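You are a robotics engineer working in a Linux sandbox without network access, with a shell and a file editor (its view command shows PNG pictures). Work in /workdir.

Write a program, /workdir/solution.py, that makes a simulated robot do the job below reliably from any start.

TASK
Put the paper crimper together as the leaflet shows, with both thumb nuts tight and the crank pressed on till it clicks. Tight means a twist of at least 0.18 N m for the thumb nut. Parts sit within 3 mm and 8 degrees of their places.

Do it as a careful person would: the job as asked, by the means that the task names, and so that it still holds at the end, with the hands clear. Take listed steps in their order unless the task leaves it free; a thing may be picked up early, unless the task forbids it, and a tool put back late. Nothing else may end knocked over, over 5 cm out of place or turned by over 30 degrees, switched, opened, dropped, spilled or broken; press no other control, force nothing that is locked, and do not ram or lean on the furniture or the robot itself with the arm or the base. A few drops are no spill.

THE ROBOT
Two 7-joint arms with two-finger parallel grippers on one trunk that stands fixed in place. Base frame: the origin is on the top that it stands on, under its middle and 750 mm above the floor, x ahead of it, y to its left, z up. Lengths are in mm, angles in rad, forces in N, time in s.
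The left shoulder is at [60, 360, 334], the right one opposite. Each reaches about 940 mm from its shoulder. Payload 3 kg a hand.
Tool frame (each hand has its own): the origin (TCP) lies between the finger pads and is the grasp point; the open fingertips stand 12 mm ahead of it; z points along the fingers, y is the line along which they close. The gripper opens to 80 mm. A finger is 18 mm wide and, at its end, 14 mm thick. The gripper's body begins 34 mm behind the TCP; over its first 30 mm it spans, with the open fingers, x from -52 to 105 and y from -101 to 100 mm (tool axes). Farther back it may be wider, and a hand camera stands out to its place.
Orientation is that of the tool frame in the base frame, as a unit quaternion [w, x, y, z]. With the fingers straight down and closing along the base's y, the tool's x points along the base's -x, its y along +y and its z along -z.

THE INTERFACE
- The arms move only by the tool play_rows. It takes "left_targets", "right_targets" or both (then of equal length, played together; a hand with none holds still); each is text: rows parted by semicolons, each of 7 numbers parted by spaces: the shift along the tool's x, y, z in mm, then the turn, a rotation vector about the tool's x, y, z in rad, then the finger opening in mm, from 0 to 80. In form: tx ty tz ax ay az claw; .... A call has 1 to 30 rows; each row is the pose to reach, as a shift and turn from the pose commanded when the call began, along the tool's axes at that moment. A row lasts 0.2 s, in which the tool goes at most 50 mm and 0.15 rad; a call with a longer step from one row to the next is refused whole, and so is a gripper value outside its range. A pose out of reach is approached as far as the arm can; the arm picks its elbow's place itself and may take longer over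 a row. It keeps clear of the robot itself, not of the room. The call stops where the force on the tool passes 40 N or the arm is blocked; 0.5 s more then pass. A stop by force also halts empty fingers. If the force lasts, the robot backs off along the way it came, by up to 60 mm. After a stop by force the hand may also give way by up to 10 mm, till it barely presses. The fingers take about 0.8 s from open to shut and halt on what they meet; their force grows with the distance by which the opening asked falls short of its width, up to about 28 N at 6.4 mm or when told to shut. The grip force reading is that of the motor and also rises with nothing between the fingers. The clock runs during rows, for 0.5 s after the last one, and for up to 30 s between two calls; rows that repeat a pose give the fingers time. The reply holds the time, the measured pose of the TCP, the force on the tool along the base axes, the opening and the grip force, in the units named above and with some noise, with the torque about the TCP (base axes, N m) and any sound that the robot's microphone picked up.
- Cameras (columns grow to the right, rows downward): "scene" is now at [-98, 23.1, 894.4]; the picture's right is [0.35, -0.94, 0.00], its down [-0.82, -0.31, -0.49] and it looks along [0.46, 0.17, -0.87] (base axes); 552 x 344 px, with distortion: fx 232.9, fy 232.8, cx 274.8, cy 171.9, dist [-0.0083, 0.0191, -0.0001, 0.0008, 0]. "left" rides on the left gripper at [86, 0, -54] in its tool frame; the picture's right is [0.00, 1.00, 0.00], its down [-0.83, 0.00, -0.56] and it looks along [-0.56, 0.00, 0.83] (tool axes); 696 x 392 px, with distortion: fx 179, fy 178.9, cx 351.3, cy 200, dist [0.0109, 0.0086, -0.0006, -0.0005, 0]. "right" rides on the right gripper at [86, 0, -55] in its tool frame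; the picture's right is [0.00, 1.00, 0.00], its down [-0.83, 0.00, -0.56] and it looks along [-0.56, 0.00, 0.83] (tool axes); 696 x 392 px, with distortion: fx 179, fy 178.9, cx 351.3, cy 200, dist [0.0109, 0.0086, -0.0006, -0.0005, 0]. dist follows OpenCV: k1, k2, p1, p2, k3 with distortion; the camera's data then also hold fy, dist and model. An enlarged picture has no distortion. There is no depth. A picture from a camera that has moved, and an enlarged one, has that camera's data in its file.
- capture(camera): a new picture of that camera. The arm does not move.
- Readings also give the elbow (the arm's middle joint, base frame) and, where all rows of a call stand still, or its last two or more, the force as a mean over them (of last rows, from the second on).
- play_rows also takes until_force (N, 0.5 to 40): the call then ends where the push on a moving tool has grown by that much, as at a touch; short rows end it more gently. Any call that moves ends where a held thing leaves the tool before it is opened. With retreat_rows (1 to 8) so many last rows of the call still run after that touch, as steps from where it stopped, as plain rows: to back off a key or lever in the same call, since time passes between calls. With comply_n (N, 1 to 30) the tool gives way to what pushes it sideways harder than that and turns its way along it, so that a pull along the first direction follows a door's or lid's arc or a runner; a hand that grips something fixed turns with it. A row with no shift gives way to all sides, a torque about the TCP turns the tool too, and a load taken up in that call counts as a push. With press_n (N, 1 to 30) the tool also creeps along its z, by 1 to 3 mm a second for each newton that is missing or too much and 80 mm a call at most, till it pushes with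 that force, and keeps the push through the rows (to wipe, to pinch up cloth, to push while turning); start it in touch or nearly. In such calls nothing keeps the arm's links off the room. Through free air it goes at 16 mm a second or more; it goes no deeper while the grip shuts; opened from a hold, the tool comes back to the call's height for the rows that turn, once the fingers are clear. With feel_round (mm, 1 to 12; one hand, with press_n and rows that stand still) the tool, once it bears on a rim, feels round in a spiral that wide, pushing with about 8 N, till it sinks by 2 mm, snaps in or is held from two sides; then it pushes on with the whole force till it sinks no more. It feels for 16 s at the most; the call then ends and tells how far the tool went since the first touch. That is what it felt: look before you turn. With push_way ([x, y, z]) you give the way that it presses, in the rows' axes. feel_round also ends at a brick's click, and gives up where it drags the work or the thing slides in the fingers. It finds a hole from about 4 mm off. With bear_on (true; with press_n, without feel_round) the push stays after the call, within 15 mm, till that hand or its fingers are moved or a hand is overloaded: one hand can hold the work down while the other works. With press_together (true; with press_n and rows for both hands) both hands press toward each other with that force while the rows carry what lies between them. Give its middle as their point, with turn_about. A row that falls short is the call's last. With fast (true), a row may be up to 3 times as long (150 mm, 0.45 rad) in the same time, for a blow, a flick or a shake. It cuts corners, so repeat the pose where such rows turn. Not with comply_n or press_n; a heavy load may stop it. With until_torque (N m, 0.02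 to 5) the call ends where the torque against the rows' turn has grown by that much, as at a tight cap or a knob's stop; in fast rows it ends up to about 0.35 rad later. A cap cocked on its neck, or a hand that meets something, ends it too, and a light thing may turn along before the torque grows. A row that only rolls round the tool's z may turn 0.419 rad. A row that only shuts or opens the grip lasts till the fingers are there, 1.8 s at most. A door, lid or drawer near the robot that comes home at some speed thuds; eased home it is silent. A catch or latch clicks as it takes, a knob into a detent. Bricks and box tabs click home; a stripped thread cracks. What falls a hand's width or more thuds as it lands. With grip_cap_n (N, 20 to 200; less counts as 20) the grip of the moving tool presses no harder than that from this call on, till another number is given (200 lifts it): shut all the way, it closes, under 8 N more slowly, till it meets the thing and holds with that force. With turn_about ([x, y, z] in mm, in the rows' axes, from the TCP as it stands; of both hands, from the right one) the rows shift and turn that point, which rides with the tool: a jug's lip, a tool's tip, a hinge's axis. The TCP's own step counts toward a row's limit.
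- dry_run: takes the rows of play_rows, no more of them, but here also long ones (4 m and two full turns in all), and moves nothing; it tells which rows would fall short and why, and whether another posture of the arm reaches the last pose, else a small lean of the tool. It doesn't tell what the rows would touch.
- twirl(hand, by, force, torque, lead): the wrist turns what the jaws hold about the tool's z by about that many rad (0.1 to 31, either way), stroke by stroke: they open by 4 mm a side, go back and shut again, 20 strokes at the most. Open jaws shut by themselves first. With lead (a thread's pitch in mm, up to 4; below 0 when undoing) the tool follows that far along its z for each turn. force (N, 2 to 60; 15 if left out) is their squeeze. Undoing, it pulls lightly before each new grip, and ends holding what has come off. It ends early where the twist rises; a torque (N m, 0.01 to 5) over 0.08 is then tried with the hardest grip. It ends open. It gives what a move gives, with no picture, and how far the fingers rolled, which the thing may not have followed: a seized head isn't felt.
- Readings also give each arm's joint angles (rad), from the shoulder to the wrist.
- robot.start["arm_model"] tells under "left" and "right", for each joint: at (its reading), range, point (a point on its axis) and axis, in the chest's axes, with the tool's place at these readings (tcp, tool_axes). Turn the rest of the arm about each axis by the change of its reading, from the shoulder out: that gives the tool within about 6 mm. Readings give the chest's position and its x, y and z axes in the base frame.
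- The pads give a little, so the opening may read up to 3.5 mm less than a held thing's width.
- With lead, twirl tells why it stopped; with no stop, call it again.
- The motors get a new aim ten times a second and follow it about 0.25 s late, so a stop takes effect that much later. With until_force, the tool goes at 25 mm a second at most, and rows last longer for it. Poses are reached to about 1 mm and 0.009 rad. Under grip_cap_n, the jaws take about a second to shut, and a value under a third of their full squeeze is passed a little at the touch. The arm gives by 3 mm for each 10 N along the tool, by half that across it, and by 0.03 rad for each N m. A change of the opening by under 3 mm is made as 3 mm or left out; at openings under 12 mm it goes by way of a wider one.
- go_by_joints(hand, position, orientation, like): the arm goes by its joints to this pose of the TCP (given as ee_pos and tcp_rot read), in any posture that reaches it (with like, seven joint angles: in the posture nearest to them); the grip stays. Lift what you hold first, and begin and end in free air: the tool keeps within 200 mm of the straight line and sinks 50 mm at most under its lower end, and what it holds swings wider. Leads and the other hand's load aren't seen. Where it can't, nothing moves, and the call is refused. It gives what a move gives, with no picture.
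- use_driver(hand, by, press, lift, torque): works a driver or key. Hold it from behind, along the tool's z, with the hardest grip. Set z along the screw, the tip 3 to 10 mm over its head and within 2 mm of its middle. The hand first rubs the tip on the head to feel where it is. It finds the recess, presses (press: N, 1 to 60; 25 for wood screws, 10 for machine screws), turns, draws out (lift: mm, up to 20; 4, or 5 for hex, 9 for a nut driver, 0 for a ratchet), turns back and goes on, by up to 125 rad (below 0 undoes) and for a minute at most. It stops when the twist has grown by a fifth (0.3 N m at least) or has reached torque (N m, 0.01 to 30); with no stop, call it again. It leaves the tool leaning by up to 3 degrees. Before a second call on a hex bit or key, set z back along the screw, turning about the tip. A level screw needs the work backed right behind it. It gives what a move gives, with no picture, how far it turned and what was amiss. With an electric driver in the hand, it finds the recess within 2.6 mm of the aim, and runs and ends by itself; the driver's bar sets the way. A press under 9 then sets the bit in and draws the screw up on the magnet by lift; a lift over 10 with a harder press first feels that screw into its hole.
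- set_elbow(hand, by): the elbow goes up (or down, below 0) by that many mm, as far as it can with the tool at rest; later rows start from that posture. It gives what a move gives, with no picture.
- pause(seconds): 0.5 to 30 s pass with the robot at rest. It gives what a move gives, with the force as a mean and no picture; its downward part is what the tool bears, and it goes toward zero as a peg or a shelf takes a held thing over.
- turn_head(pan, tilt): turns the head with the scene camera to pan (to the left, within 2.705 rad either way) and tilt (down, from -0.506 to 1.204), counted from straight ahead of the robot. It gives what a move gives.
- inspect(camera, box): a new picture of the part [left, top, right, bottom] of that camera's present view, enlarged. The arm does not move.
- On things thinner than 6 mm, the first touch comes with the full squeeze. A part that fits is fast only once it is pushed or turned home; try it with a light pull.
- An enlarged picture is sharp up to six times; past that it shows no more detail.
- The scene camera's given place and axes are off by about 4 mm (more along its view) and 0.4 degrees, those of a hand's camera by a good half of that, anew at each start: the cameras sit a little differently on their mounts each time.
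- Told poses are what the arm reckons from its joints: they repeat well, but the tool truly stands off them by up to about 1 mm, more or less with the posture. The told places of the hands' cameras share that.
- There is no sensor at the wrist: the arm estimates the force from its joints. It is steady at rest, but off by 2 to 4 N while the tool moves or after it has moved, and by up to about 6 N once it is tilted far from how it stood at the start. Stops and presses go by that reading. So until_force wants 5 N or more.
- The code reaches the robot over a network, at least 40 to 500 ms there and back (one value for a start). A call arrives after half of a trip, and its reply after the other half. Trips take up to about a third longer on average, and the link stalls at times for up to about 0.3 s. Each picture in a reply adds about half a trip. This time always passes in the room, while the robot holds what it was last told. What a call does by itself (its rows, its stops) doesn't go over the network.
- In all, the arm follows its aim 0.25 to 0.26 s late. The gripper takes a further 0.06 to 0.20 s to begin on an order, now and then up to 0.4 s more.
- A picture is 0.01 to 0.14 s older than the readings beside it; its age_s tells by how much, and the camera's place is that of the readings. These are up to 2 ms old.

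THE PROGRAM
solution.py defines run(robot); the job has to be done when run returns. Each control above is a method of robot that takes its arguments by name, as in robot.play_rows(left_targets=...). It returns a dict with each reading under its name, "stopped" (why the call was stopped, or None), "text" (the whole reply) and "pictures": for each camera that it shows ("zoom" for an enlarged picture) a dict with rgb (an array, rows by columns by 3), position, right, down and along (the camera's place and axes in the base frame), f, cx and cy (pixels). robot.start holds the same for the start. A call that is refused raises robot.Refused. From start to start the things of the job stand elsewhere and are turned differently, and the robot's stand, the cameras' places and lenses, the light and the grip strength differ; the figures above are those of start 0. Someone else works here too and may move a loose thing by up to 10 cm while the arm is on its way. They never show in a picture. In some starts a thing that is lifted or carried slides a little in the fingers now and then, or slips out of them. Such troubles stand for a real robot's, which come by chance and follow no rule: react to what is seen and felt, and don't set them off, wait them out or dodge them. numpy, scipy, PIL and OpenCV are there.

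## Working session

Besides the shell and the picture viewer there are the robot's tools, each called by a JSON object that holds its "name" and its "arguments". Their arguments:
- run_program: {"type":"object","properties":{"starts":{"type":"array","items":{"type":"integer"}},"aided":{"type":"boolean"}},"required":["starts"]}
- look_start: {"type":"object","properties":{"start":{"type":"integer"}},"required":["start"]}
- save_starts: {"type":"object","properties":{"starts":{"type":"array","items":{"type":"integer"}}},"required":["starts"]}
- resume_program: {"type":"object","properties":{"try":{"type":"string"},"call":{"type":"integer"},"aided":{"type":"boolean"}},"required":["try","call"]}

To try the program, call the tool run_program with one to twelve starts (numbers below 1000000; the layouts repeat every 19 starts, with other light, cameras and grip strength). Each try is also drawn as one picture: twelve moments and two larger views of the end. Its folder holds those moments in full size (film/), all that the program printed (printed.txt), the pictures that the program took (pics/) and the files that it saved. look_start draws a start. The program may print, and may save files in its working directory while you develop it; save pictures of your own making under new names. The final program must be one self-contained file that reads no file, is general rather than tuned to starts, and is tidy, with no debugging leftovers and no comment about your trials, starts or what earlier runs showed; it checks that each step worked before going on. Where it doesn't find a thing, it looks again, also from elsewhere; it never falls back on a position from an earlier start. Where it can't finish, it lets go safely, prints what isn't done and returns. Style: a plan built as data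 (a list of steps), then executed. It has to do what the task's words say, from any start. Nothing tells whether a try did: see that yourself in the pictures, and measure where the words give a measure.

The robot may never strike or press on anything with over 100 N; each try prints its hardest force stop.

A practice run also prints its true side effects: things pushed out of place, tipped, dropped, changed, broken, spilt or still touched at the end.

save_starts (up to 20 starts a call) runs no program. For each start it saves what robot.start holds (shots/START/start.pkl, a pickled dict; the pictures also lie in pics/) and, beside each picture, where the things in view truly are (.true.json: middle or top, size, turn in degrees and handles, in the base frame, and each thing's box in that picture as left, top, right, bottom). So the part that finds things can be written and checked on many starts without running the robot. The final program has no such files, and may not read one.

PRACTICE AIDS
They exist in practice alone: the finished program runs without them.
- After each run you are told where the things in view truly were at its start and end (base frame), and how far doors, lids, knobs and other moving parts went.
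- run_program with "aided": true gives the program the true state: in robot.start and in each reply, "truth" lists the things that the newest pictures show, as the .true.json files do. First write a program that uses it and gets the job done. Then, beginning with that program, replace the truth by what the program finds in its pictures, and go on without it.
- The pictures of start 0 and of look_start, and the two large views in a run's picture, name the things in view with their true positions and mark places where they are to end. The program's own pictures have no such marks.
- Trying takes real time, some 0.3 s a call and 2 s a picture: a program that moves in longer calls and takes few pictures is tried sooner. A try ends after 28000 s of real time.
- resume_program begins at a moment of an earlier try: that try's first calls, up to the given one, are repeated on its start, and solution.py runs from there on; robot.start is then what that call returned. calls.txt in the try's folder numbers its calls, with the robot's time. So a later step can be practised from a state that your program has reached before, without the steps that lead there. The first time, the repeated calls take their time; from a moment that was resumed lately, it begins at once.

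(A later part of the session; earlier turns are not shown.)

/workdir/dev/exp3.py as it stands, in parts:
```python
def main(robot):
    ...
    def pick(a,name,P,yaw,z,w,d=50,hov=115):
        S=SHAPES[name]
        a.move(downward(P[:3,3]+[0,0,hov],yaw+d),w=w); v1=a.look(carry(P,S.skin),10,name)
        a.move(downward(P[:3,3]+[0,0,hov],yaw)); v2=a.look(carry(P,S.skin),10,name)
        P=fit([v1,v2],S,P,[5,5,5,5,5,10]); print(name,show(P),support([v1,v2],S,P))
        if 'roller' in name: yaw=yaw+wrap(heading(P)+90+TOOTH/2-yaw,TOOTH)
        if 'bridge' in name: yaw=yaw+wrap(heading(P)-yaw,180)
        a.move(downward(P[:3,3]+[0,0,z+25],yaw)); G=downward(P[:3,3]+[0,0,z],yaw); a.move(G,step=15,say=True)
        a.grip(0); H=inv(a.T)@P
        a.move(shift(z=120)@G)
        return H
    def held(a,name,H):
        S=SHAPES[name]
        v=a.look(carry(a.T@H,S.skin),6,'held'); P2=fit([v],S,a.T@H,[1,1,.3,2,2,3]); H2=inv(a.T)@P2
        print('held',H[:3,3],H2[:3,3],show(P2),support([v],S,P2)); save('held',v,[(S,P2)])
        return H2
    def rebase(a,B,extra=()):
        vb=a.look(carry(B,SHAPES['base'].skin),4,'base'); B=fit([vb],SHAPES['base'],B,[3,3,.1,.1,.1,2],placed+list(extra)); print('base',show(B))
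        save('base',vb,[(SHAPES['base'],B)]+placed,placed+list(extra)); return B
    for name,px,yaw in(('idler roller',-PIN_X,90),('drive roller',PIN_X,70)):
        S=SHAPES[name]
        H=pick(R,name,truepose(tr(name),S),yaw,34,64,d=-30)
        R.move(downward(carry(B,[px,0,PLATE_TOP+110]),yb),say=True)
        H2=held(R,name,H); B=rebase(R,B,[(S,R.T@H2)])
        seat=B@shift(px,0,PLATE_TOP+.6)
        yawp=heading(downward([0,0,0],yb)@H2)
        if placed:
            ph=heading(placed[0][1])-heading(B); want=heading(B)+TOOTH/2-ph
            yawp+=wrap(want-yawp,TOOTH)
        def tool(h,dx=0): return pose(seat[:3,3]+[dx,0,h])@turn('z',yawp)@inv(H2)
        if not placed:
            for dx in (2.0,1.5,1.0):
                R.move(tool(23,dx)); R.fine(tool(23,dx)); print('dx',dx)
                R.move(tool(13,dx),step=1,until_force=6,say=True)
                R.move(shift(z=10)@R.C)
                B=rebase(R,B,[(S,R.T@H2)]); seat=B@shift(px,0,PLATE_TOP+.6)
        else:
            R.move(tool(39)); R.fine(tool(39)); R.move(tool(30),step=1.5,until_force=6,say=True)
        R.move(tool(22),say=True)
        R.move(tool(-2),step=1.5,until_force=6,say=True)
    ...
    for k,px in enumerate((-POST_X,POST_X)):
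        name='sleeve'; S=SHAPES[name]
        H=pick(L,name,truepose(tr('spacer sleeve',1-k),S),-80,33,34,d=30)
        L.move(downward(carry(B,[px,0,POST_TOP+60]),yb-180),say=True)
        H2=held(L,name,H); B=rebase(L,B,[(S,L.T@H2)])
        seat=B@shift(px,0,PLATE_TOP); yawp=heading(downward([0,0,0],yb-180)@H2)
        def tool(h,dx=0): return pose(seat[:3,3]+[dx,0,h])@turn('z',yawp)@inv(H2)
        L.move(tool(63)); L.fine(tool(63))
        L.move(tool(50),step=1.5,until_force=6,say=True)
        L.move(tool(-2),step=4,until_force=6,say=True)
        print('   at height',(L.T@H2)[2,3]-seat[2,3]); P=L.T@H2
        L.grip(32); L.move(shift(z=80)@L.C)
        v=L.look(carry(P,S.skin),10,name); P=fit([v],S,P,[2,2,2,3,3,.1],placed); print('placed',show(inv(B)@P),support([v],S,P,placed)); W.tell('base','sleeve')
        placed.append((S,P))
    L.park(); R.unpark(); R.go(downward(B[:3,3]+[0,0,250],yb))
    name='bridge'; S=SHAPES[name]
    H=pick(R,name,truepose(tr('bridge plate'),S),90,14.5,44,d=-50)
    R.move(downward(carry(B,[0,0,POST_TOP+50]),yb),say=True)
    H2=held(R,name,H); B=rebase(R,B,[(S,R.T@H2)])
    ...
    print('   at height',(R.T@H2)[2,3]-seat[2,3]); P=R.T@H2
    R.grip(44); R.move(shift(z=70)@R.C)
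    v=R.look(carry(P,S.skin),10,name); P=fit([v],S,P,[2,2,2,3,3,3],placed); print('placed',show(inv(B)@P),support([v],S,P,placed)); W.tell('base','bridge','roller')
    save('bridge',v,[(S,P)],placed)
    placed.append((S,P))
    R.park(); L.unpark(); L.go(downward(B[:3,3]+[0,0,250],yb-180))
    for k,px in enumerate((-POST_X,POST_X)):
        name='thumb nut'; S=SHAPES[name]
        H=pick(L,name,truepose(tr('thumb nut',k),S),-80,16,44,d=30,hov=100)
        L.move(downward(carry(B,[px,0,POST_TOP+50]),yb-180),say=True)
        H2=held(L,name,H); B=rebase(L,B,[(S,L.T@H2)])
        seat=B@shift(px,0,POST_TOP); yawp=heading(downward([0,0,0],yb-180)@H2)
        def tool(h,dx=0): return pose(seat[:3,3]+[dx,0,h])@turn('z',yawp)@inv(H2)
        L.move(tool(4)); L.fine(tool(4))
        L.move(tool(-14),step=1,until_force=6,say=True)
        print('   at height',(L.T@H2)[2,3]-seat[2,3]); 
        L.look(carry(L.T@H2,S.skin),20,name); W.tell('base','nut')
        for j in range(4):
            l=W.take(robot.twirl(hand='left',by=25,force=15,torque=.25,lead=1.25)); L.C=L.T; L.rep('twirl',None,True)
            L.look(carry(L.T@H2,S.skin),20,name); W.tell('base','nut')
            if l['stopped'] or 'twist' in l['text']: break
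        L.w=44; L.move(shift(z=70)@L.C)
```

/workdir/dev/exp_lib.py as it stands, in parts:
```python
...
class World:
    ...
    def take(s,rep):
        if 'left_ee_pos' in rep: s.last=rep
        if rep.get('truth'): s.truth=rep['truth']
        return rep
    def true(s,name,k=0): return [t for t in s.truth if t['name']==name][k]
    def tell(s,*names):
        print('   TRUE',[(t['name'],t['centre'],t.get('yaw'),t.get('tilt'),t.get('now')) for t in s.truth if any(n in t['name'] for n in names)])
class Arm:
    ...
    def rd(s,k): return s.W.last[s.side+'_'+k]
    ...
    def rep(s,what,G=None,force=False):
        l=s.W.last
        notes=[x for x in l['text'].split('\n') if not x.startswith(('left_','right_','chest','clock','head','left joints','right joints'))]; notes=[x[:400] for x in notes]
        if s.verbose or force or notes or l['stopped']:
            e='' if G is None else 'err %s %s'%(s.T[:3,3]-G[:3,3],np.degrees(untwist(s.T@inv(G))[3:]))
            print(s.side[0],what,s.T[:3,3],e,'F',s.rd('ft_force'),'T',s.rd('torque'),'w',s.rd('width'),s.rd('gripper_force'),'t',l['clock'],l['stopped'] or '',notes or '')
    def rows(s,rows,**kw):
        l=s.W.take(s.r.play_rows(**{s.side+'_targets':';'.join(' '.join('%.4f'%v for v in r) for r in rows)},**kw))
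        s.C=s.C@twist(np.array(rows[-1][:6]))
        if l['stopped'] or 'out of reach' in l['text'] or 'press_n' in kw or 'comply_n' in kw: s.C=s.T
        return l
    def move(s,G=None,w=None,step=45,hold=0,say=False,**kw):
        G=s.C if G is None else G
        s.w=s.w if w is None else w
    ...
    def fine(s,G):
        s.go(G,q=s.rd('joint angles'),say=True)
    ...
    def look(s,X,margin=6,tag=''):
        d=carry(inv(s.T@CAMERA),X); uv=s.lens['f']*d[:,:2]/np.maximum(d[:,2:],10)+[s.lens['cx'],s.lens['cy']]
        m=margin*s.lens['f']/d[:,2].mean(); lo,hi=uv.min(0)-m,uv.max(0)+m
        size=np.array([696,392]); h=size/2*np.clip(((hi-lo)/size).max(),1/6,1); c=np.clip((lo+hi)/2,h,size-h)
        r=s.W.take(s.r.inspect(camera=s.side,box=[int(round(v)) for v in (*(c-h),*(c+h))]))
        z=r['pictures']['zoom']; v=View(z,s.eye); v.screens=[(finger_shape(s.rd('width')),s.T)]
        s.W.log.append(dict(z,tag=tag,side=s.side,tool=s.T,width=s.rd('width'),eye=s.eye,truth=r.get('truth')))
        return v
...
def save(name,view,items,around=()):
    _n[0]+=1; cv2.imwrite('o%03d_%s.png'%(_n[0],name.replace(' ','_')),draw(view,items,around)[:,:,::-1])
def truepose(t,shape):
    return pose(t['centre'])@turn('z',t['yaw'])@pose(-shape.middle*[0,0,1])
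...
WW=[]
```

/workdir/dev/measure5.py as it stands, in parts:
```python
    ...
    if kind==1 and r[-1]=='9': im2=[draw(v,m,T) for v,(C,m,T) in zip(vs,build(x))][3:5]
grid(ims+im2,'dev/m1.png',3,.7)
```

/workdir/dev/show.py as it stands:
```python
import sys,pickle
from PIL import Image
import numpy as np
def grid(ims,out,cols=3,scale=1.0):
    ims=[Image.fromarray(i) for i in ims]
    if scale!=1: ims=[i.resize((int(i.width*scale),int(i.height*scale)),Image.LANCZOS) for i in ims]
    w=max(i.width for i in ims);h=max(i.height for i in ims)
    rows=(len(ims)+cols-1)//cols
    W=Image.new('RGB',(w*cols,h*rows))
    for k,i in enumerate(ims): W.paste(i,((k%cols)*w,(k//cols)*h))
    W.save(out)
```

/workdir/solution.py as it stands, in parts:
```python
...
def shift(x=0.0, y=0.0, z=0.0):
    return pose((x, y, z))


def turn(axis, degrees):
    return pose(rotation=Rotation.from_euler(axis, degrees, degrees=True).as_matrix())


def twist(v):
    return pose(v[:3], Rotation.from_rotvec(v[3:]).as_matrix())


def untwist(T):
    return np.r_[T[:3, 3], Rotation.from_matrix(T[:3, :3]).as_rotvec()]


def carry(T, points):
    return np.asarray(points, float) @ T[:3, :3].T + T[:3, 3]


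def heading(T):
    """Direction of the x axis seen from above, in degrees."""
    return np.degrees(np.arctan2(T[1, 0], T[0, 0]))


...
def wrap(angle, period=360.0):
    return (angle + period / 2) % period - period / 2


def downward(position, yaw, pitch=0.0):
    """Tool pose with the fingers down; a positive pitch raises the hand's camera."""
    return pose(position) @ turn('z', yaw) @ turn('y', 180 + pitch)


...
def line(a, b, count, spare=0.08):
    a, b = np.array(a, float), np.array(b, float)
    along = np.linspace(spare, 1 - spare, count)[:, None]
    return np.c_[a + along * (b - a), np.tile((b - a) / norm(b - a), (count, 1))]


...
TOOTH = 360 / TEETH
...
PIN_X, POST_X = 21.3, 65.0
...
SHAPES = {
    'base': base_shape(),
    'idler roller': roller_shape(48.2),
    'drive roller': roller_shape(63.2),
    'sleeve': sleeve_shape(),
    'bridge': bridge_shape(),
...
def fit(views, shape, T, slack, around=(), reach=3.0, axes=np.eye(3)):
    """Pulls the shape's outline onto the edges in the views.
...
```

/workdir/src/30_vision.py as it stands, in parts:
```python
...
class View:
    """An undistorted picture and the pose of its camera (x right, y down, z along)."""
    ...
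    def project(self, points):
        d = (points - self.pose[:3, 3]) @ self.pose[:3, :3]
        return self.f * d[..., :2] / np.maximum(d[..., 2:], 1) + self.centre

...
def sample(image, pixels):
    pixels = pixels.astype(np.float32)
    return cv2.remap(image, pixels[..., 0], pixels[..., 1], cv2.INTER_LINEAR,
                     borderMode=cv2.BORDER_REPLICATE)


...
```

```bash
cd /workdir; cat > dev/mkdata.py <<'E'
import pickle,glob,json,numpy as np
D={}
for s in range(19):
    f=glob.glob(f'runs/01[23]_start{s}/log.pkl') or [f'runs/007_start{s}/log.pkl']
    L=pickle.load(open(f[0],'rb'))
    tiles=[z for z in L if z['tag']=='tile']
    T=[]
    src=[z['truth'] for z in L if z['tag'] in('tile','full')]+[json.load(open(g))['things'] for g in glob.glob(f'shots/{s}/pics/*.true.json')]
    for tr in src:
        for t in (tr.values() if isinstance(tr,dict) else tr or []):
            if not any(u['name']==t['name'] and np.linalg.norm(np.array(u['centre'])-t['centre'])<6 for u in T): T.append(t)
    D[s]=dict(tiles=tiles,full=[z for z in L if z['tag']=='full'][0],truth=T)
    for z in tiles: z.pop('truth')
    print(s,[(t['name'][:5],*map(int,t['centre']),int(t['yaw']),t['tilt']) for t in T if any(k in t['name'] for k in('board','leaflet'))],[(t['name'][:5],t['tilt'],t['foot_top_z']) for t in T if t.get('tilt') and any(k in t['name'] for k in('roller','crank','nut','sleeve','bridge'))],sum(any(k in t['name'] for k in('crimper','roller','crank','nut','sleeve','bridge','board')) for t in T))
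pickle.dump(D,open('dev/survey.pkl','wb'))
E
python3 dev/mkdata.py
cat > dev/mosaic.py <<'E'
import pickle,sys,numpy as np,cv2
exec(open('src/10_geometry.py').read());exec(open('src/20_shapes.py').read());exec(open('src/30_vision.py').read())
from show import grid
D=pickle.load(open('dev/survey.pkl','rb'))
ims=[]
for s in map(int,sys.argv[1:]):
    vs=[View(z,np.eye(4)) for z in D[s]['tiles']]
    X,Y=np.meshgrid(np.arange(520,90,-1.),np.arange(480,-420,-1.),indexing='ij'); P=np.stack([X,Y,X*0+10],-1)
    out=np.zeros(X.shape+(3,),np.uint8); best=np.full(X.shape,1e9)
    for v in vs:
        px=v.project(P); d=np.abs((px-v.size/2)/v.size).max(-1); m=(d<best)&(d<.5); out[m]=sample(v.rgb,px)[m]; best[m]=d[m]
    cv2.putText(out,str(s),(5,25),0,1,(255,0,0),2); ims.append(out)
grid(ims,'dev/m1.png',2,1)
E
python3 dev/mosaic.py 0 5 8 13 17 18
```

```text
0 [] [('crank', 90, [5.0, 24.0])] 9
1 [('crimp', 546, 21, 133, -96, 0)] [('thumb', 7, [-1.0, 17.0]), ('crank', 82, [-6.0, 32.0])] 10
2 [('crimp', 544, 30, 133, -93, 0)] [('drive', 14, [-2.0, 74.0]), ('space', 90, [-3.0, 20.0]), ('thumb', 7, [-1.0, 17.0]), ('crank', 85, [-1.0, 25.0])] 10
3 [('crimp', 542, 74, 133, -87, 0)] [('crank', 90, [5.0, 24.0])] 10
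4 [('crimp', 539, 44, 133, -93, 0)] [('crank', 90, [-3.0, 26.0])] 10
5 [('crimp', 497, 6, 133, -93, 0)] [('crank', 76, [-7.0, 30.0])] 10
6 [('crimp', 489, 166, 133, -90, 0)] [('crank', 90, [5.0, 24.0])] 10
7 [('crimp', 542, 88, 133, -94, 0)] [('crank', 92, [4.0, 25.0])] 10
8 [('crimp', 534, 17, 133, -91, 0), ('fitti', 308, -205, 12, -87, 0)] [('idler', 11, [-2.0, 58.0]), ('thumb', 35, [-4.0, 25.0]), ('crank', 90, [5.0, 24.0])] 11
9 [('crimp', 547, 52, 133, -85, 0), ('fitti', 315, -165, 12, -90, 0)] [('idler', 12, [-1.0, 57.0]), ('space', 90, [-3.0, 20.0]), ('thumb', 7, [-1.0, 17.0]), ('crank', 90, [5.0, 24.0])] 11
10 [('crimp', 493, 98, 133, -92, 0)] [('crank', 90, [5.0, 24.0])] 10
11 [('crimp', 497, 150, 133, -93, 0)] [('space', 90, [-3.0, 20.0]), ('crank', 90, [2.0, 24.0])] 10
12 [('crimp', 548, 75, 133, -85, 0)] [('thumb', 37, [-5.0, 26.0]), ('crank', 83, [1.0, 28.0])] 10
13 [('crimp', 498, -15, 133, -91, 0)] [('space', 90, [-3.0, 20.0]), ('crank', 90, [-2.0, 24.0])] 10
14 [('crimp', 548, 40, 133, -89, 0)] [('space', 90, [-3.0, 20.0]), ('crank', 90, [5.0, 24.0])] 10
15 [('crimp', 540, 125, 133, -92, 0)] [('idler', 12, [-1.0, 58.0]), ('space', 90, [-3.0, 20.0]), ('crank', 90, [2.0, 24.0])] 10
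16 [('crimp', 491, 100, 133, -92, 0)] [('drive', 14, [-1.0, 74.0]), ('thumb', 35, [-6.0, 27.0]), ('thumb', 36, [-6.0, 27.0]), ('crank', 90, [5.0, 24.0])] 10
17 [('crimp', 549, 71, 133, -89, 0)] [('idler', 10, [-1.0, 57.0]), ('thumb', 33, [-6.0, 26.0]), ('crank', 90, [-2.0, 24.0])] 10
18 [('crimp', 541, 13, 133, -90, 0)] [('space', 90, [-3.0, 20.0]), ('crank', 92, [-3.0, 26.0])] 10
```

View /workdir/dev/m1.png

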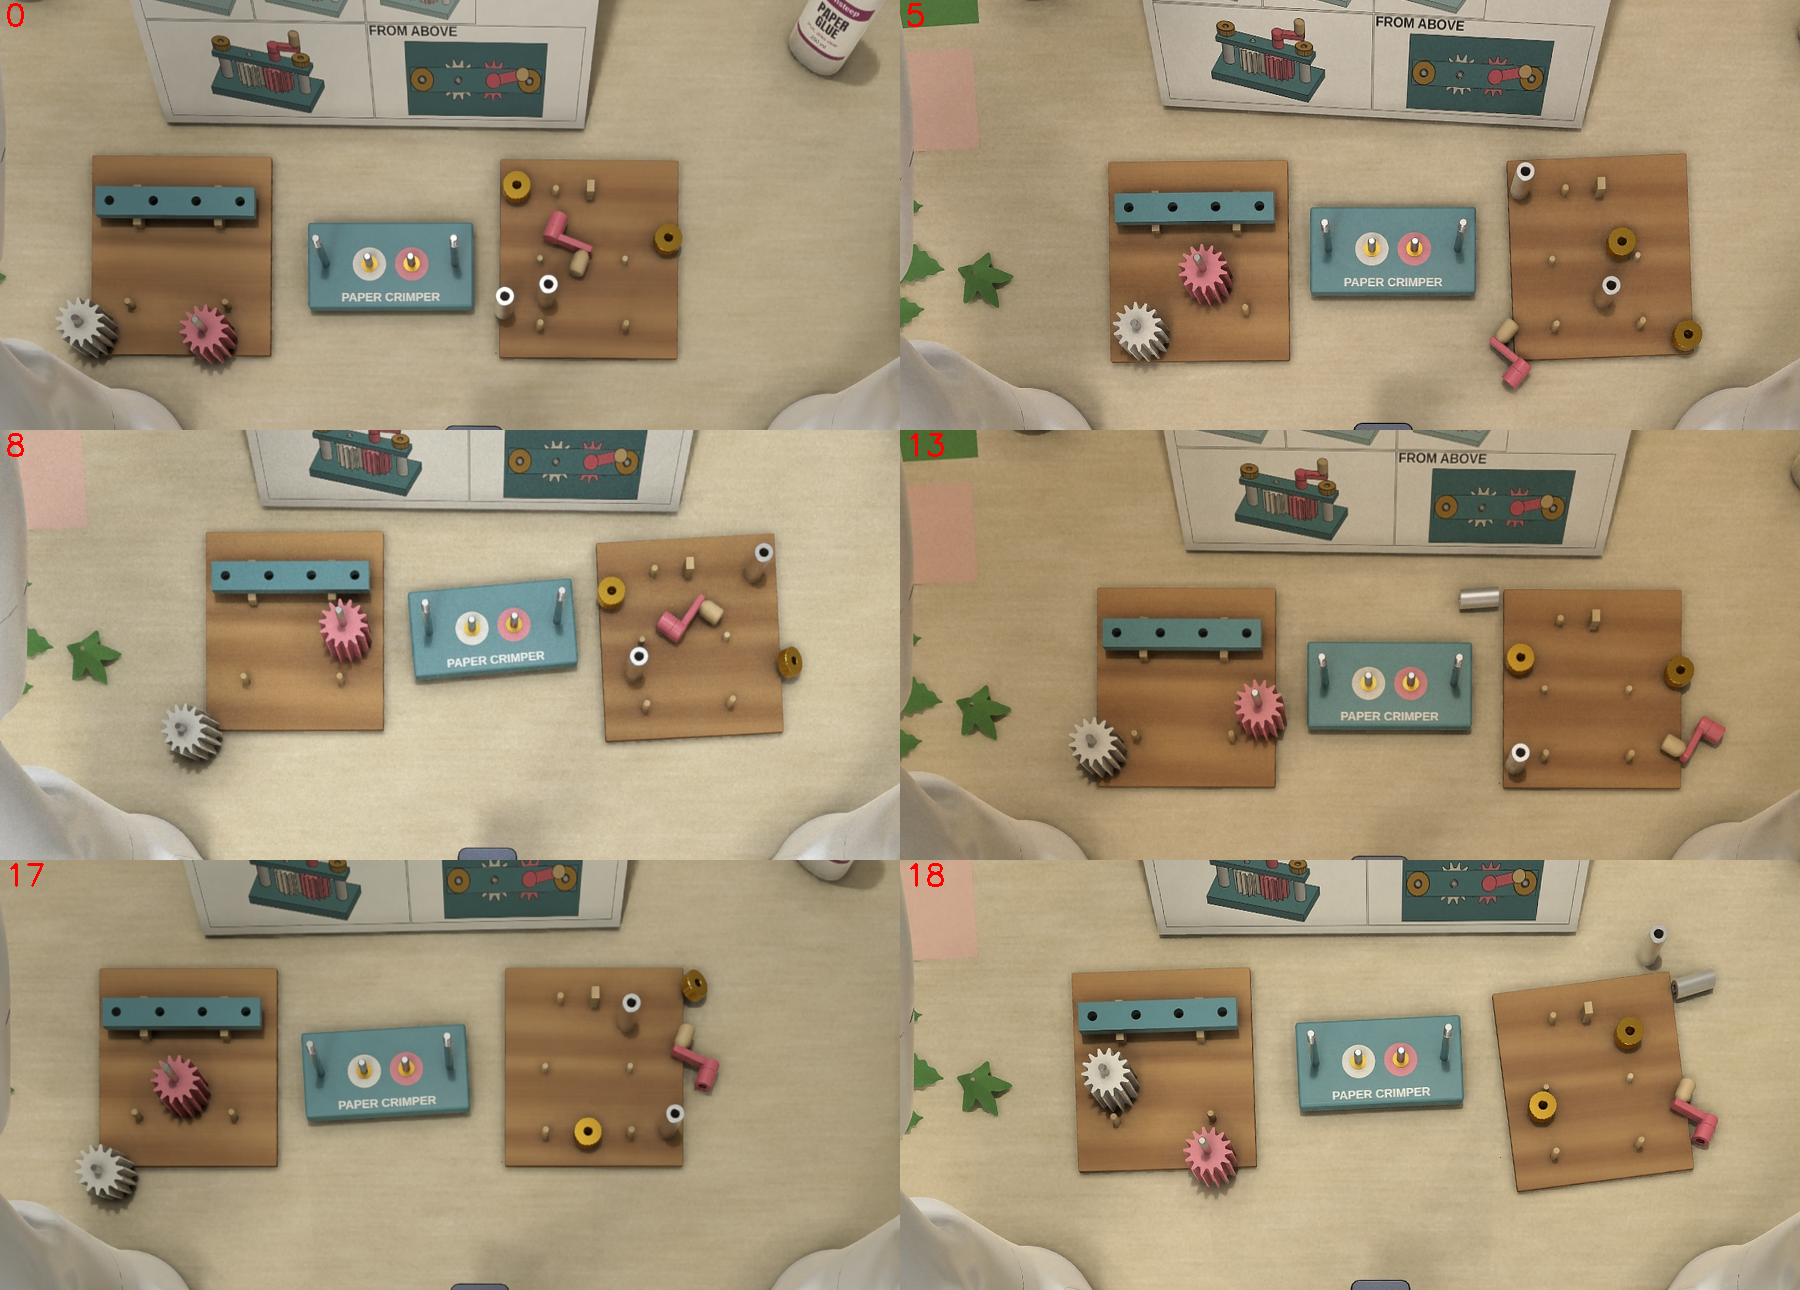

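```bash
cd /workdir
python3 - <<'E'
s=open('/workdir/dev/exp_lib.py').read()
s=s.replace("""        if l['stopped'] or 'out of reach' in l['text'] or 'press_n' in kw or 'comply_n' in kw: s.C=s.T
""","""        if l['stopped'] or 'out of reach' in l['text'] or 'press_n' in kw or 'comply_n' in kw: s.C=s.T
        elif norm(l[s.side+'_ft_force'])<6:
            lim=np.r_[[.7]*3,[.006]*3]; s.C=s.T@twist(np.clip(untwist(inv(s.T)@s.C),-lim,lim))
""")
s=s.replace("notes=[x[:400] for x in notes]","notes=[x[:300] for x in notes if not x.startswith(('stops so far','stopped'))]")
s=s.replace("l['stopped'] or '',notes","(l['stopped'] or '')[:110],notes")
open('/workdir/dev/exp_lib.py','w').write(s)
s=open('/workdir/dev/exp3.py').read()
s=s.replace("P=fit([v1,v2],S,P,[5,5,5,5,5,10]);","P=fit([v1,v2],S,P,[5,5,.3,.5,.5,10]);")
s=s.replace("(('idler roller',-PIN_X,90),('drive roller',PIN_X,70))","(('idler roller',-PIN_X,110),('drive roller',PIN_X,80))")
s=s.replace("[1,1,.3,2,2,3]","[1,1,.3,.3,.3,3]")
s=s.replace("yawp=heading(downward([0,0,0],yb)@H2)\n","yawp=heading(downward([0,0,0],yb)@H2)\n        if not placed: yawp+=wrap(heading(B)-yawp,TOOTH)\n")
s=s.replace("for dx in (2.0,1.5,1.0):","for dx in (2.0,1.3):")
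s=s.replace("""        L.move(tool(50),step=1.5,until_force=6,say=True)
        L.move(tool(-2),step=4,until_force=6,say=True)
""","""        L.move(tool(50),step=1.5,until_force=9,say=True)
        L.move(shift(z=-52)@L.C,step=4,until_force=9,comply_n=4,say=True)
""")
s=s[:s.index("        L.look(carry(L.T@H2,S.skin),20,name); W.tell('base','nut')")]
s=s.replace("L.move(tool(4)); L.fine(tool(4))\n        L.move(tool(-14),step=1,until_force=6,say=True)\n        print('   at height',(L.T@H2)[2,3]-seat[2,3]); \n","L.move(tool(4)); L.move(tool(4),say=True)\n        pickle.dump(dict(start=robot.start,B=B,H=H2,eyes=(L.eye,R.eye),placed=[p[1] for p in placed],C=L.C,TR=TR),open('state.pkl','wb')); return\n")
s=s.replace("H=pick(L,name,truepose(tr('thumb nut',k),S),-80,16,44,d=30,hov=100)","H=pick(L,name,truepose(tr('thumb nut',k),S),-80,17,44,d=30,hov=100)")
open('/workdir/dev/exp3.py','w').write(s)
E
cat src/10* src/20* src/30* src/50* dev/exp_lib.py dev/exp3.py > solution.py; tail -12 dev/exp3.py
```

```text
    save('bridge',v,[(S,P)],placed)
    placed.append((S,P))
    R.park(); L.unpark(); L.go(downward(B[:3,3]+[0,0,250],yb-180))
    for k,px in enumerate((-POST_X,POST_X)):
        name='thumb nut'; S=SHAPES[name]
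        H=pick(L,name,truepose(tr('thumb nut',k),S),-80,17,44,d=30,hov=100)
        L.move(downward(carry(B,[px,0,POST_TOP+50]),yb-180),say=True)
        H2=held(L,name,H); B=rebase(L,B,[(S,L.T@H2)])
        seat=B@shift(px,0,POST_TOP); yawp=heading(downward([0,0,0],yb-180)@H2)
        def tool(h,dx=0): return pose(seat[:3,3]+[dx,0,h])@turn('z',yawp)@inv(H2)
        L.move(tool(4)); L.move(tool(4),say=True)
        pickle.dump(dict(start=robot.start,B=B,H=H2,eyes=(L.eye,R.eye),placed=[p[1] for p in placed],C=L.C,TR=TR),open('state.pkl','wb')); return
```

{"name": "run_program", "arguments": {"starts": [4], "aided": true}}

```text
start 4: the program ran to its end; ended at 191 s after 147 calls; force stops 0; side effects: crimp nut is still touched; picture: runs/014_start4/film.png
truly, at the start (base frame, mm): crimper base middle [304.0, 32.0, 38.0], turned -92.0 degrees; idler roller middle [230.0, 265.0, 30.0], turned 146.0 degrees; drive roller middle [251.0, 166.0, 38.0], turned -84.0 degrees; spacer sleeve middle [336.0, -244.0, 26.0], turned 3.0 degrees; spacer sleeve middle [355.0, -99.0, 26.0], turned -11.0 degrees; bridge plate middle [360.0, 245.0, 22.0], turned -90.0 degrees; thumb nut middle [216.0, -157.0, 13.0], turned 156.0 degrees; thumb nut middle [276.0, -250.0, 13.0], turned -19.0 degrees; crank middle [406.0, -224.0, 12.0], turned 45.0 degrees; glue nozzle middle [530.0, -395.0, 169.0], turned to 120.0 degrees (shut 0.0, open 120.0); glue bottle collar middle [530.0, -395.0, 150.0], turned -128.0 degrees; crimper leaflet middle [539.0, 44.0, 133.0], turned -93.0 degrees; glue bottle middle [530.0, -395.0, 78.0], turned -128.0 degrees; narrow three-petal cone middle [650.0, -360.0, 27.0], its own corners [[624.0, -332.0, 2.0], [638.0, -398.0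, 2.0], [675.0, -388.0, 2.0], [680.0, -333.0, 1.0]], 67% lying open; flattened three-petal cone middle [650.0, -260.0, 12.0], its own corners [[642.0, -239.0, 1.0], [615.0, -288.0, 0.0], [701.0, -304.0, 5.0], [647.0, -239.0, 3.0]], 64% lying open; wide three-petal cone middle [650.0, -460.0, 18.0], its own corners [[614.0, -426.0, 16.0], [622.0, -500.0, 9.0], [641.0, -500.0, 30.0], [675.0, -454.0, 3.0]], 52% lying open
truly, at the end (base frame, mm): crimper base middle [304.0, 32.0, 38.0], turned -92.0 degrees; idler roller middle [305.0, 53.0, 41.0], turned 114.0 degrees; drive roller middle [303.0, 11.0, 49.0], turned -53.0 degrees; spacer sleeve middle [306.0, 96.0, 36.0], turned -23.0 degrees; bridge plate middle [305.0, 32.0, 59.0], turned -92.0 degrees; thumb nut middle [306.0, 98.0, 85.0], turned 145.0 degrees; thumb nut middle [276.0, -250.0, 13.0], turned -19.0 degrees; crank middle [406.0, -224.0, 12.0], turned 45.0 degrees; roller board middle [315.0, 245.0, 11.0], turned -90.0 degrees; crimper leaflet middle [539.0, 44.0, 133.0], turned -93.0 degrees; fittings board middle [302.0, -169.0, 12.0], turned -95.0 degrees; paper calyx middle [289.0, 451.0, 17.0], its own corners [[267.0, 472.0, 0.0], [262.0, 437.0, 0.0], [294.0, 422.0, 0.0], [302.0, 478.0, 0.0]], 100% lying open; glue dish middle [610.0, 395.0, 18.0], turned -90.0 degrees; large paper leaf middle [307.0, 535.0, 3.0], its own corners [[284.0, 542.0, 9.0], [294.0, 502.0, 3.0], [329.0, 526.0, 8.0], [315.0, 577.0, 1.0]], 100% lying open
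truly, parts that move: glue nozzle turns from 0 (shut) to 120 (open) degrees: 120 at the start, 120 to 120 on the way, 120 at the end; thirty second key slides from 0 (shut) to 2 (open) mm: -0 at the start, -0 to -0 on the way, -0 at the end; sixty second key slides from 0 (shut) to 2 (open) mm: -0 at the start, -0 to -0 on the way, -0 at the end
02
l grip [302.4 -31.3  96.4]  F [-0.2, 0.5, 1.5] T [0.02, -0.16, 0.0] w 32.5 0.1 t 130.4  
placed [64.66 -0.15 63.4 ] lean 0.94 yaw 83.01 0.10261739322513319
   TRUE [('crimper base', [304.0, 32.0, 38.0], -92.0, 0, None), ('spacer sleeve', [302.0, -32.0, 36.0], -13.0, 0, None), ('spacer sleeve', [306.0, 96.0, 36.0], -23.0, 0, None)]
bridge [359.75 245.3   18.  ] lean 0.24 yaw -89.89 0.6302404133385747
r move [359.6 245.2  32.7] err [-0.15 -0.1   0.2 ] [-0.08 -0.08 -0.03] F [-0.9, -0.5, 1.0] T [0.13, 0.08, -0.08] w 43.8 0.0 t 152.1  
r grip [359.5 245.1  32.6]  F [-1.1, -0.3, 1.1] T [0.1, 0.05, -0.08] w 26.9 34.5 t 153.5  
r move [304.2  34.1 124. ] err [-0.55 -0.22  0.14] [ 0.08 -0.08  0.1 ] F [0.6, 0.0, -1.6] T [0.01, 0.09, -0.11] w 26.9 35.0 t 156.3  
held [-0.22 -0.23 14.6 ] [-0.61  0.06 14.73] [304.17  34.73 109.27] lean 0.39 yaw -91.09 0.7179077664456173
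base [304.04  34.05  -1.11] lean 0.51 yaw -91.43
r go [304.6  33.7  96.1] err [ 0.16 -0.13 -0.02] [-0.26 -0.02 -0.15] F [1.5, 0.7, -1.0] T [-0.04, 0.16, 0.14] w 26.9 34.9 t 158.4  
r move [304.9  33.3  89.2] err [ 0.46 -0.53 23.08] [ 0.15  0.06 -0.15] F [0.1, -1.0, 0.2] T [0.09, 0.14, -0.08] w 26.9 34.7 t 160.7 stopped in row 8 (right hand): the force on the tool changed by as much as was asked; the commanded pose now l 
   at height 21.08021383408512
r grip [305.   33.4  89.2]  F [0.2, -0.2, 0.3] T [0.08, 0.14, -0.08] w 44.1 0.1 t 161.9  
placed [ 1.11  0.14 74.73] lean 0.24 yaw -1.95 0.1551119678114104
   TRUE [('crimper base', [304.0, 32.0, 38.0], -92.0, 0, None), ('idler roller', [305.0, 53.0, 41.0], 114.0, 0, None), ('drive roller', [303.0, 11.0, 49.0], -53.0, 0, None), ('bridge plate', [305.0, 32.0, 59.0], -92.0, 0, None), ('roller board', [315.0, 245.0, 11.0], -90.0, 0, None)]
thumb nut [ 214.96 -155.95    5.63] lean 0.01 yaw 156.00 0.6665214004955062
l move [ 215.1 -156.2   22.6] err [ 0.14 -0.25 -0.03] [-0.06 -0.25  0.14] F [-0.3, -2.3, 0.0] T [0.2, -0.08, 0.1] w 44.4 0.1 t 183.7  
l grip [ 215.1 -156.    22.6]  F [-0.1, -2.3, -0.2] T [0.21, -0.07, 0.09] w 26.6 35.3 t 185.1  
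l move [306.1  99.9 123.4] err [-0.4   0.16 -0.1 ] [-0.   -0.16 -0.06] F [-0.5, 0.2, 1.7] T [-0.1, -0.17, -0.04] w 26.6 34.9 t 188.5  
held [ 0.11 -0.2  16.97] [-0.02  0.41 16.79] [306.55  99.87 106.61] lean 0.10 yaw 144.41 0.7118378980243553
base [303.99  33.69  -1.1 ] lean 0.51 yaw -91.57
l move [306.3  99.5  94.7] err [0.5  0.37 0.38] [ 0.12  0.   -0.06] F [0.5, -0.6, -1.4] T [0.02, 0.12, 0.02] w 26.6 34.9 t 190.5
```

```bash
cd /workdir; cut -c1-300 runs/014_start4/printed.txt | head -62; tail -3 runs/014_start4/calls.txt | cut -c1-200
```

```text
eye right [ 1.34 -0.44 -4.02 -0.52  0.02 -0.03] base [304.15  32.88  -0.28] lean 0.24 yaw -91.40 support [np.float64(0.79), np.float64(0.81), np.float64(0.72)] 0.521731695060777
   single [304.14  32.05   0.78] lean 0.33 yaw -91.44
   single [304.24  32.93  -0.41] lean 0.33 yaw -91.38
   single [303.77  33.87   1.16] lean 0.81 yaw -91.08
idler roller [229.79 265.63   5.65] lean 0.20 yaw 146.10 0.9053126442565194
r move [229.  265.7  40. ] err [-0.79  0.07  0.35] [0.27 0.24 0.03] F [-1.0, 0.3, -1.4] T [-0.08, -0.03, -0.07] w 64.0 0.1 t 27.3  
r grip [229.4 265.7  39.9]  F [-0.2, -0.4, -2.3] T [0.06, -0.02, -0.11] w 45.8 35.1 t 29.0  
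r move [304.5  53.4 125.5] err [-0.59 -0.48  0.24] [ 0.08  0.08 -0.22] F [-1.4, -0.8, 1.2] T [0.01, 0.09, -0.03] w 45.8 34.9 t 32.1  
held [ 0.41 -0.31 34.24] [ 0.1   0.14 34.03] [304.31  53.36  91.47] lean 0.29 yaw 114.18 0.8227698699947377
base [304.3   32.35  -0.29] lean 0.21 yaw -91.46
r go [306.5  53.7  73.3] err [-0.44  0.14  0.42] [ 0.06 -0.18  0.09] F [-1.6, 0.2, -1.9] T [-0.09, 0.05, -0.02] w 45.8 35.2 t 34.3  
dx 2.0
r move [307.1  53.8  68.9] err [0.16 0.24 6.02] [-0.1  -0.18  0.09] F [-0.4, 0.5, -0.6] T [-0.03, -0.03, 0.01] w 45.8 34.7 t 36.4 stopped in row 7 (right hand): the force on the tool changed by as much as was asked; the commanded pose now l 
base [304.36  32.4   -0.25] lean 0.23 yaw -91.51
r go [306.2  53.6  73.2] err [-0.12  0.01  0.27] [ 0.06 -0.18  0.09] F [0.0, -0.6, -0.9] T [0.24, 0.17, 0.05] w 45.8 35.2 t 39.0  
dx 1.3
r move [305.3  53.7  67.4] err [-1.02  0.11  4.47] [-0.1  -0.02  0.09] F [-1.7, -0.3, 0.0] T [-0.01, 0.04, -0.11] w 45.8 34.9 t 41.1 stopped in row 8 (right hand): the force on the tool changed by as much as was asked; the commanded pose now l 
base [304.14  32.46  -0.21] lean 0.25 yaw -91.52
r move [306.   53.8  72.3] err [1.19 0.15 0.32] [ 0.06 -0.18  0.09] F [0.1, -1.5, -0.4] T [-0.01, 0.05, 0.07] w 45.8 35.0 t 42.9  
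r move [305.4  53.6  51. ] err [ 0.59 -0.05  3.02] [-0.1  -0.02  0.09] F [-0.1, 0.9, 0.4] T [-0.25, 0.04, 0.18] w 45.8 34.7 t 47.0 stopped in row 17 (right hand): the force on the tool changed by as much as was asked; the commanded pose now  
   at height 1.018916271043004
r grip [305.4  53.6  51. ]  F [0.2, 1.3, -0.1] T [-0.24, 0.01, 0.18] w 59.8 0.1 t 48.2  
placed [-20.76   0.26  16.84] lean 0.09 yaw -154.22 0.9219895243189419
   TRUE [('crimper base', [304.0, 32.0, 38.0], -92.0, 0, None), ('idler roller', [305.0, 53.0, 41.0], 114.0, 0, None), ('drive roller', [251.0, 166.0, 38.0], -84.0, 0, None), ('roller board', [315.0, 245.0, 11.0], -90.0, 0, None)]
drive roller [250.91 166.64   6.04] lean 0.06 yaw -83.85 0.7596915660176445
r move [251.6 166.6  40.1] err [ 0.69 -0.04  0.06] [-0.09 -0.07  0.03] F [-0.7, -1.0, -0.8] T [0.12, -0.01, 0.01] w 63.7 0.1 t 54.8  
r grip [251.6 166.4  40. ]  F [-0.6, -1.2, -0.7] T [0.12, -0.01, 0.01] w 45.8 34.7 t 56.7  
r move [304.3   9.9 125.1] err [ 0.29 -0.94 -0.14] [0.08 0.08 0.1 ] F [-1.0, 0.2, -0.2] T [0.13, 0.09, 0.01] w 45.8 34.7 t 59.4  
held [-0.03  0.79 33.96] [-0.62  0.06 33.55] [304.21  10.57  91.55] lean 0.30 yaw -65.69 0.8386483046033223
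base [304.06  33.1   -0.19] lean 0.22 yaw -91.50
r go [303.3  11.5  88.1] err [-0.32  0.3  -0.32] [-0.1  -0.15 -0.29] F [-0.4, 0.2, -1.1] T [0.11, 0.17, -0.14] w 45.8 34.7 t 61.8  
r move [303.4  11.6  79.4] err [-0.22  0.4  -0.02] [-0.1  -0.15 -0.22] F [-1.2, -1.3, -0.5] T [0.18, -0.06, -0.04] w 45.8 35.5 t 63.8  
r move [303.6  11.1  71. ] err [-0.02 -0.1  -0.42] [-0.1  -0.15 -0.38] F [-0.2, -0.8, -0.5] T [0.09, 0.32, 0.12] w 45.8 35.0 t 64.6  
r move [303.4  11.5  51.1] err [-0.22  0.3   3.68] [-0.1  -0.15 -0.22] F [-0.9, 0.2, 1.1] T [0.03, 0.07, 0.02] w 45.8 35.1 t 68.4 stopped in row 16 (right hand): the force on the tool changed by as much as was asked; the commanded pose now  
   at height 1.6742611234144213
r grip [303.4  11.5  51. ]  F [-1.0, 0.3, 0.8] T [0.03, 0.09, 0.02] w 59.8 0.1 t 69.6  
placed [21.62 -0.25 17.15] lean 0.11 yaw 38.35 0.9244886461895593
   TRUE [('crimper base', [304.0, 32.0, 38.0], -92.0, 0, None), ('idler roller', [305.0, 53.0, 41.0], 114.0, 0, None), ('drive roller', [303.0, 11.0, 49.0], -53.0, 0, None), ('roller board', [315.0, 245.0, 11.0], -90.0, 0, None)]
eye left [ 1.21  0.59  5.69 -0.52 -0.24 -0.4 ] base [303.85  31.85  -1.17] lean 0.52 yaw -91.79 support [np.float64(0.36), np.float64(0.33), np.float64(0.26)] 0.7246117788176494
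   single [303.98  32.91  -0.5 ] lean 0.39 yaw -91.73
   single [303.9   31.74  -0.76] lean 0.36 yaw -91.79
   single [303.54  30.75  -0.28] lean 0.71 yaw -91.98
sleeve [354.44 -97.68   6.13] lean 0.04 yaw -11.03 0.6389391989542805
l move [354.3 -97.7  39.1] err [-0.14 -0.02 -0.03] [0.  0.  0.3] F [0.3, 0.2, 1.7] T [0.04, 0.15, 0.04] w 33.9 0.1 t 99.8  
l grip [354.2 -97.7  39.2]  F [0.5, 0.1, 1.7] T [0.04, 0.15, 0.04] w 16.4 35.0 t 101.4  
l move [307.1  97.5 133. ] err [ 0.35 -0.17 -0.4 ] [ 0.08 -0.08  0.18] F [2.7, -0.7, 0.7] T [0.09, 0.06, -0.09] w 16.4 35.1 t 105.0  
held [-0.01  0.15 33.07] [-0.03  0.06 32.84] [307.2   97.52 100.16] lean 0.28 yaw -22.47 0.7522828785889969
base [303.61  34.02  -1.16] lean 0.53 yaw -91.70
l go [305.7  99.  110.2] err [ 0.23 -0.22  0.45] [0.01 0.05 0.1 ] F [1.1, -1.7, 0.3] T [0.18, 0.03, -0.07] w 16.4 34.7 t 107.8  
l move [306.4  98.1 107.3] err [ 0.93 -1.12 10.55] [-0.24 -0.03  0.1 ] F [-0.1, -4.6, -0.2] T [-0.06, -0.08, -0.12] w 16.4 34.4 t 109.4 stopped in row 5 (left hand): the force on the tool changed by as much as was asked; the commanded pose now li 
l move [306.4  98.1  96.4] err [ 0.   0.  41.1] [ 0.16  0.16 -0.  ] F [0.2, -1.4, 1.9] T [0.11, 0.03, 0.04] w 16.4 34.3 t 110.9 stopped in row 5 (left hand): the force on the tool changed by as much as was asked; the commanded pose now li 
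   at height 49.64642512852798
l grip [306.4  98.1  96. ]  F [0.4, -1.0, 2.0] T [0.08, 0.06, 0.06] w 32.5 0.1 t 112.1  
placed [-62.83  -0.07  63.85] lean 0.28 yaw 69.15 0.3523206643711191
   TRUE [('crimper base', [304.0, 32.0, 38.0], -92.0, 0, None), ('spacer sleeve', [336.0, -244.0, 26.0], 3.0, 0, None), ('spacer sleeve', [306.0, 96.0, 36.0], -23.0, 0, None)]
sleeve [ 334.66 -242.65    6.18] lean 0.20 yaw 3.04 0.6034308158475136
l move [ 334.3 -242.5   39.4] err [-0.36  0.15  0.22] [-0.07 -0.09  0.14] F [1.2, 1.0, 0.1] T [-0.05, 0.17, 0.07] w 32.5 0.0 t 119.4  
l grip [ 334.3 -242.5   39.6]  F [1.5, 0.8, 0.1] T [-0.04, 0.19, 0.07] w 17.5 34.6 t 120.8  
l move [302.6 -29.7 134.2] err [ 0.03  0.39 -0.06] [-0.16  0.    0.1 ] F [0.8, 0.1, 1.1] T [0.04, -0.09, -0.15] w 17.5 34.6 t 123.6  
held [-0.15  0.19 33.42] [-0.19 -0.18 33.21] [302.41 -29.98 100.99] lean 0.44 yaw -8.48 0.7898832014095891
base [303.89  33.58  -1.13] lean 0.51 yaw -91.65
l go [302.  -30.5 110.9] err [-0.06  0.5  -0.06] [-0.23 -0.13 -0.06] F [-0.2, -0.3, -0.4] T [-0.01, -0.12, -0.01] w 17.5 34.7 t 125.6  
145 188.8 s inspect
146 189.7 s play_rows
147 190.5 s play_rows
```

```bash
cd /workdir; cat > dev/exp5.py <<'E'
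def main(robot):
    st=pickle.load(open('/workdir/runs/014_start4/state.pkl','rb'))
    now=robot.start
    W=World(robot); WW.append(W)
    class Fake: start=st['start']
    W.r=Fake; L=Arm(W,'left'); W.r=robot; L.r=robot; L.eye=st['eyes'][0]; L.w=0; L.C=st['C']
    B=st['B']; H=st['H']; S=SHAPES['thumb nut']
    def see(tag):
        v=L.look(carry(L.T@H,S.skin),12,tag); save(tag,v,[]); W.tell('base','nut'); print('   q7',L.rd('joint angles')[6],[x for x in W.last['text'].split('\n') if 'allow' in x])
    see('before')
    L.move(shift(z=3)@L.C); L.move(L.C@turn('z',-150)); see('rolled')
    L.move(shift(z=-12)@L.C,step=1,until_force=6,say=True); see('down')
    for k in range(3):
        L.rows([np.r_[0,0,0,0,0,.3*j,0] for j in range(1,6)],press_n=5); L.rep('roll',None,True)
    see('turned')
    L.move(shift(z=3)@L.C,step=.5,until_force=5,say=True)
    L.move(shift(z=-1)@L.C,say=True)
    l=W.take(robot.twirl(hand='left',by=12.6,force=15,torque=.25,lead=1.25)); L.C=L.T; L.rep('twirl',None,True); see('twirled')
E
cat src/10* src/20* src/30* src/50* dev/exp_lib.py dev/exp5.py > solution.py
```

```text
(no output)
```

{"name": "resume_program", "arguments": {"try": "014_start4", "call": 147, "aided": true}}

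```text
start 4: the program ran to its end; ended at 226 s after 14 calls; force stops 0; side effects: crimp base is still touched; picture: runs/015_start4/film.png
truly, at the start (base frame, mm): crimper base middle [304.0, 32.0, 38.0], turned -92.0 degrees; idler roller middle [230.0, 265.0, 30.0], turned 146.0 degrees; drive roller middle [251.0, 166.0, 38.0], turned -84.0 degrees; spacer sleeve middle [336.0, -244.0, 26.0], turned 3.0 degrees; spacer sleeve middle [355.0, -99.0, 26.0], turned -11.0 degrees; bridge plate middle [360.0, 245.0, 22.0], turned -90.0 degrees; thumb nut middle [216.0, -157.0, 13.0], turned 156.0 degrees; thumb nut middle [276.0, -250.0, 13.0], turned -19.0 degrees; crank middle [406.0, -224.0, 12.0], turned 45.0 degrees; glue nozzle middle [530.0, -395.0, 169.0], turned to 120.0 degrees (shut 0.0, open 120.0); glue bottle collar middle [530.0, -395.0, 150.0], turned -128.0 degrees; crimper leaflet middle [539.0, 44.0, 133.0], turned -93.0 degrees; glue bottle middle [530.0, -395.0, 78.0], turned -128.0 degrees; narrow three-petal cone middle [650.0, -360.0, 27.0], its own corners [[624.0, -332.0, 2.0], [638.0, -398.0, 2.0], [675.0, -388.0, 2.0], [680.0, -333.0, 1.0]], 67% lying open; flattened three-petal cone middle [650.0, -260.0, 12.0], its own corners [[642.0, -239.0, 1.0], [615.0, -288.0, 0.0], [701.0, -304.0, 5.0], [647.0, -239.0, 3.0]], 64% lying open; wide three-petal cone middle [650.0, -460.0, 18.0], its own corners [[614.0, -426.0, 16.0], [622.0, -500.0, 9.0], [641.0, -500.0, 30.0], [675.0, -454.0, 3.0]], 52% lying open
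truly, at the end (base frame, mm): crimper base middle [304.0, 32.0, 38.0], turned -92.0 degrees; idler roller middle [305.0, 53.0, 41.0], turned 114.0 degrees; drive roller middle [303.0, 11.0, 49.0], turned -53.0 degrees; bridge plate middle [304.0, 32.0, 59.0], turned -91.0 degrees; thumb nut middle [276.0, -250.0, 13.0], turned -19.0 degrees; crank middle [406.0, -224.0, 12.0], turned 45.0 degrees; roller board middle [315.0, 245.0, 11.0], turned -90.0 degrees; crimper leaflet middle [539.0, 44.0, 133.0], turned -93.0 degrees; fittings board middle [302.0, -169.0, 12.0], turned -95.0 degrees; paper calyx middle [289.0, 451.0, 17.0], its own corners [[267.0, 472.0, 0.0], [262.0, 437.0, 0.0], [294.0, 422.0, 0.0], [302.0, 478.0, 0.0]], 100% lying open; glue dish middle [610.0, 395.0, 18.0], turned -90.0 degrees; large paper leaf middle [307.0, 535.0, 3.0], its own corners [[284.0, 542.0, 9.0], [294.0, 502.0, 3.0], [329.0, 526.0, 8.0], [315.0, 577.0, 1.0]], 100% lying open
truly, parts that move: glue nozzle turns from 0 (shut) to 120 (open) degrees: 120 at the start, 120 to 120 on the way, 120 at the end; thirty second key slides from 0 (shut) to 2 (open) mm: -0 at the start, -0 to -0 on the way, -0 at the end; sixty second key slides from 0 (shut) to 2 (open) mm: -0 at the start, -0 to -0 on the way, -0 at the end
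   TRUE [('crimper base', [304.0, 32.0, 38.0], -92.0, 0, None), ('thumb nut', [306.0, 97.0, 85.0], 145.0, 0, None), ('thumb nut', [276.0, -250.0, 13.0], -19.0, 0, None)]
   q7 -0.771 ["left joints allow a turn about the tool's z of: [2.793, -2.793]"]
   TRUE [('crimper base', [304.0, 32.0, 38.0], -92.0, 0, None), ('thumb nut', [307.0, 101.0, 88.0], -65.0, 0, None), ('thumb nut', [276.0, -250.0, 13.0], -19.0, 0, None)]
   q7 1.84 ["left joints allow a turn about the tool's z of: [5.411, -0.175]"]
l move [305.8  99.3  91.5] err [-0.    0.17  6.18] [-0.1   0.04 -0.09] F [0.8, -0.2, 2.1] T [0.0, -0.03, 0.03] w 26.6 34.4 t 198.4 stopped in row 8 (left hand): the force on the tool changed by as much as was asked; the commanded pose now li 
   TRUE [('crimper base', [304.0, 32.0, 38.0], -92.0, 0, None), ('thumb nut', [307.0, 101.0, 82.0], -65.0, 0, None), ('thumb nut', [276.0, -250.0, 13.0], -19.0, 0, None)]
   q7 1.852 ["left joints allow a turn about the tool's z of: [5.411, -0.175]"]
l roll [305.8  99.1  91.5]  F [-0.1, -0.7, 2.5] T [-0.01, -0.26, 0.13] w 26.6 34.2 t 200.2  
l roll [306.4  98.9  90.1]  F [0.8, -2.3, 2.2] T [-0.18, -0.17, -0.09] w 25.5 35.0 t 201.9  
l roll [306.   99.3  90.4]  F [1.9, -1.1, 4.7] T [0.14, 0.22, -0.07] w 25.5 35.0 t 203.6  
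   TRUE [('crimper base', [304.0, 32.0, 38.0], -92.0, 0, None), ('thumb nut', [304.0, 100.0, 82.0], 49.0, 1, None), ('thumb nut', [276.0, -250.0, 13.0], -19.0, 0, None)]
   q7 -2.623 ["left joints allow a turn about the tool's z of: [1.047, -4.712]"]
l move [305.6  99.5  91.9] err [-0.4  0.2 -1.5] [-0.    0.    0.23] F [0.7, -0.7, 0.0] T [0.15, 0.08, -0.07] w 25.5 35.3 t 205.5  
l move [305.7  99.5  91.8] err [-0.3  0.2  0.2] [-0.   -0.    0.23] F [0.8, -0.8, 0.0] T [0.17, 0.08, -0.08] w 25.5 34.5 t 206.3  
l twirl [304.9  99.8  87.7]  F [1.7, 1.2, 1.6] T [-0.19, -0.05, -0.03] w 0.0 7.3 t 226.2 the grip shut on nothing ['fingers rolled: 0.698', 'strokes: 1']
   TRUE [('crimper base', [304.0, 32.0, 38.0], -92.0, 0, None), ('thumb nut', [316.0, 141.0, 7.0], 41.0, 180, None), ('thumb nut', [276.0, -250.0, 13.0], -19.0, 0, None)]
   q7 -0.183 []
```

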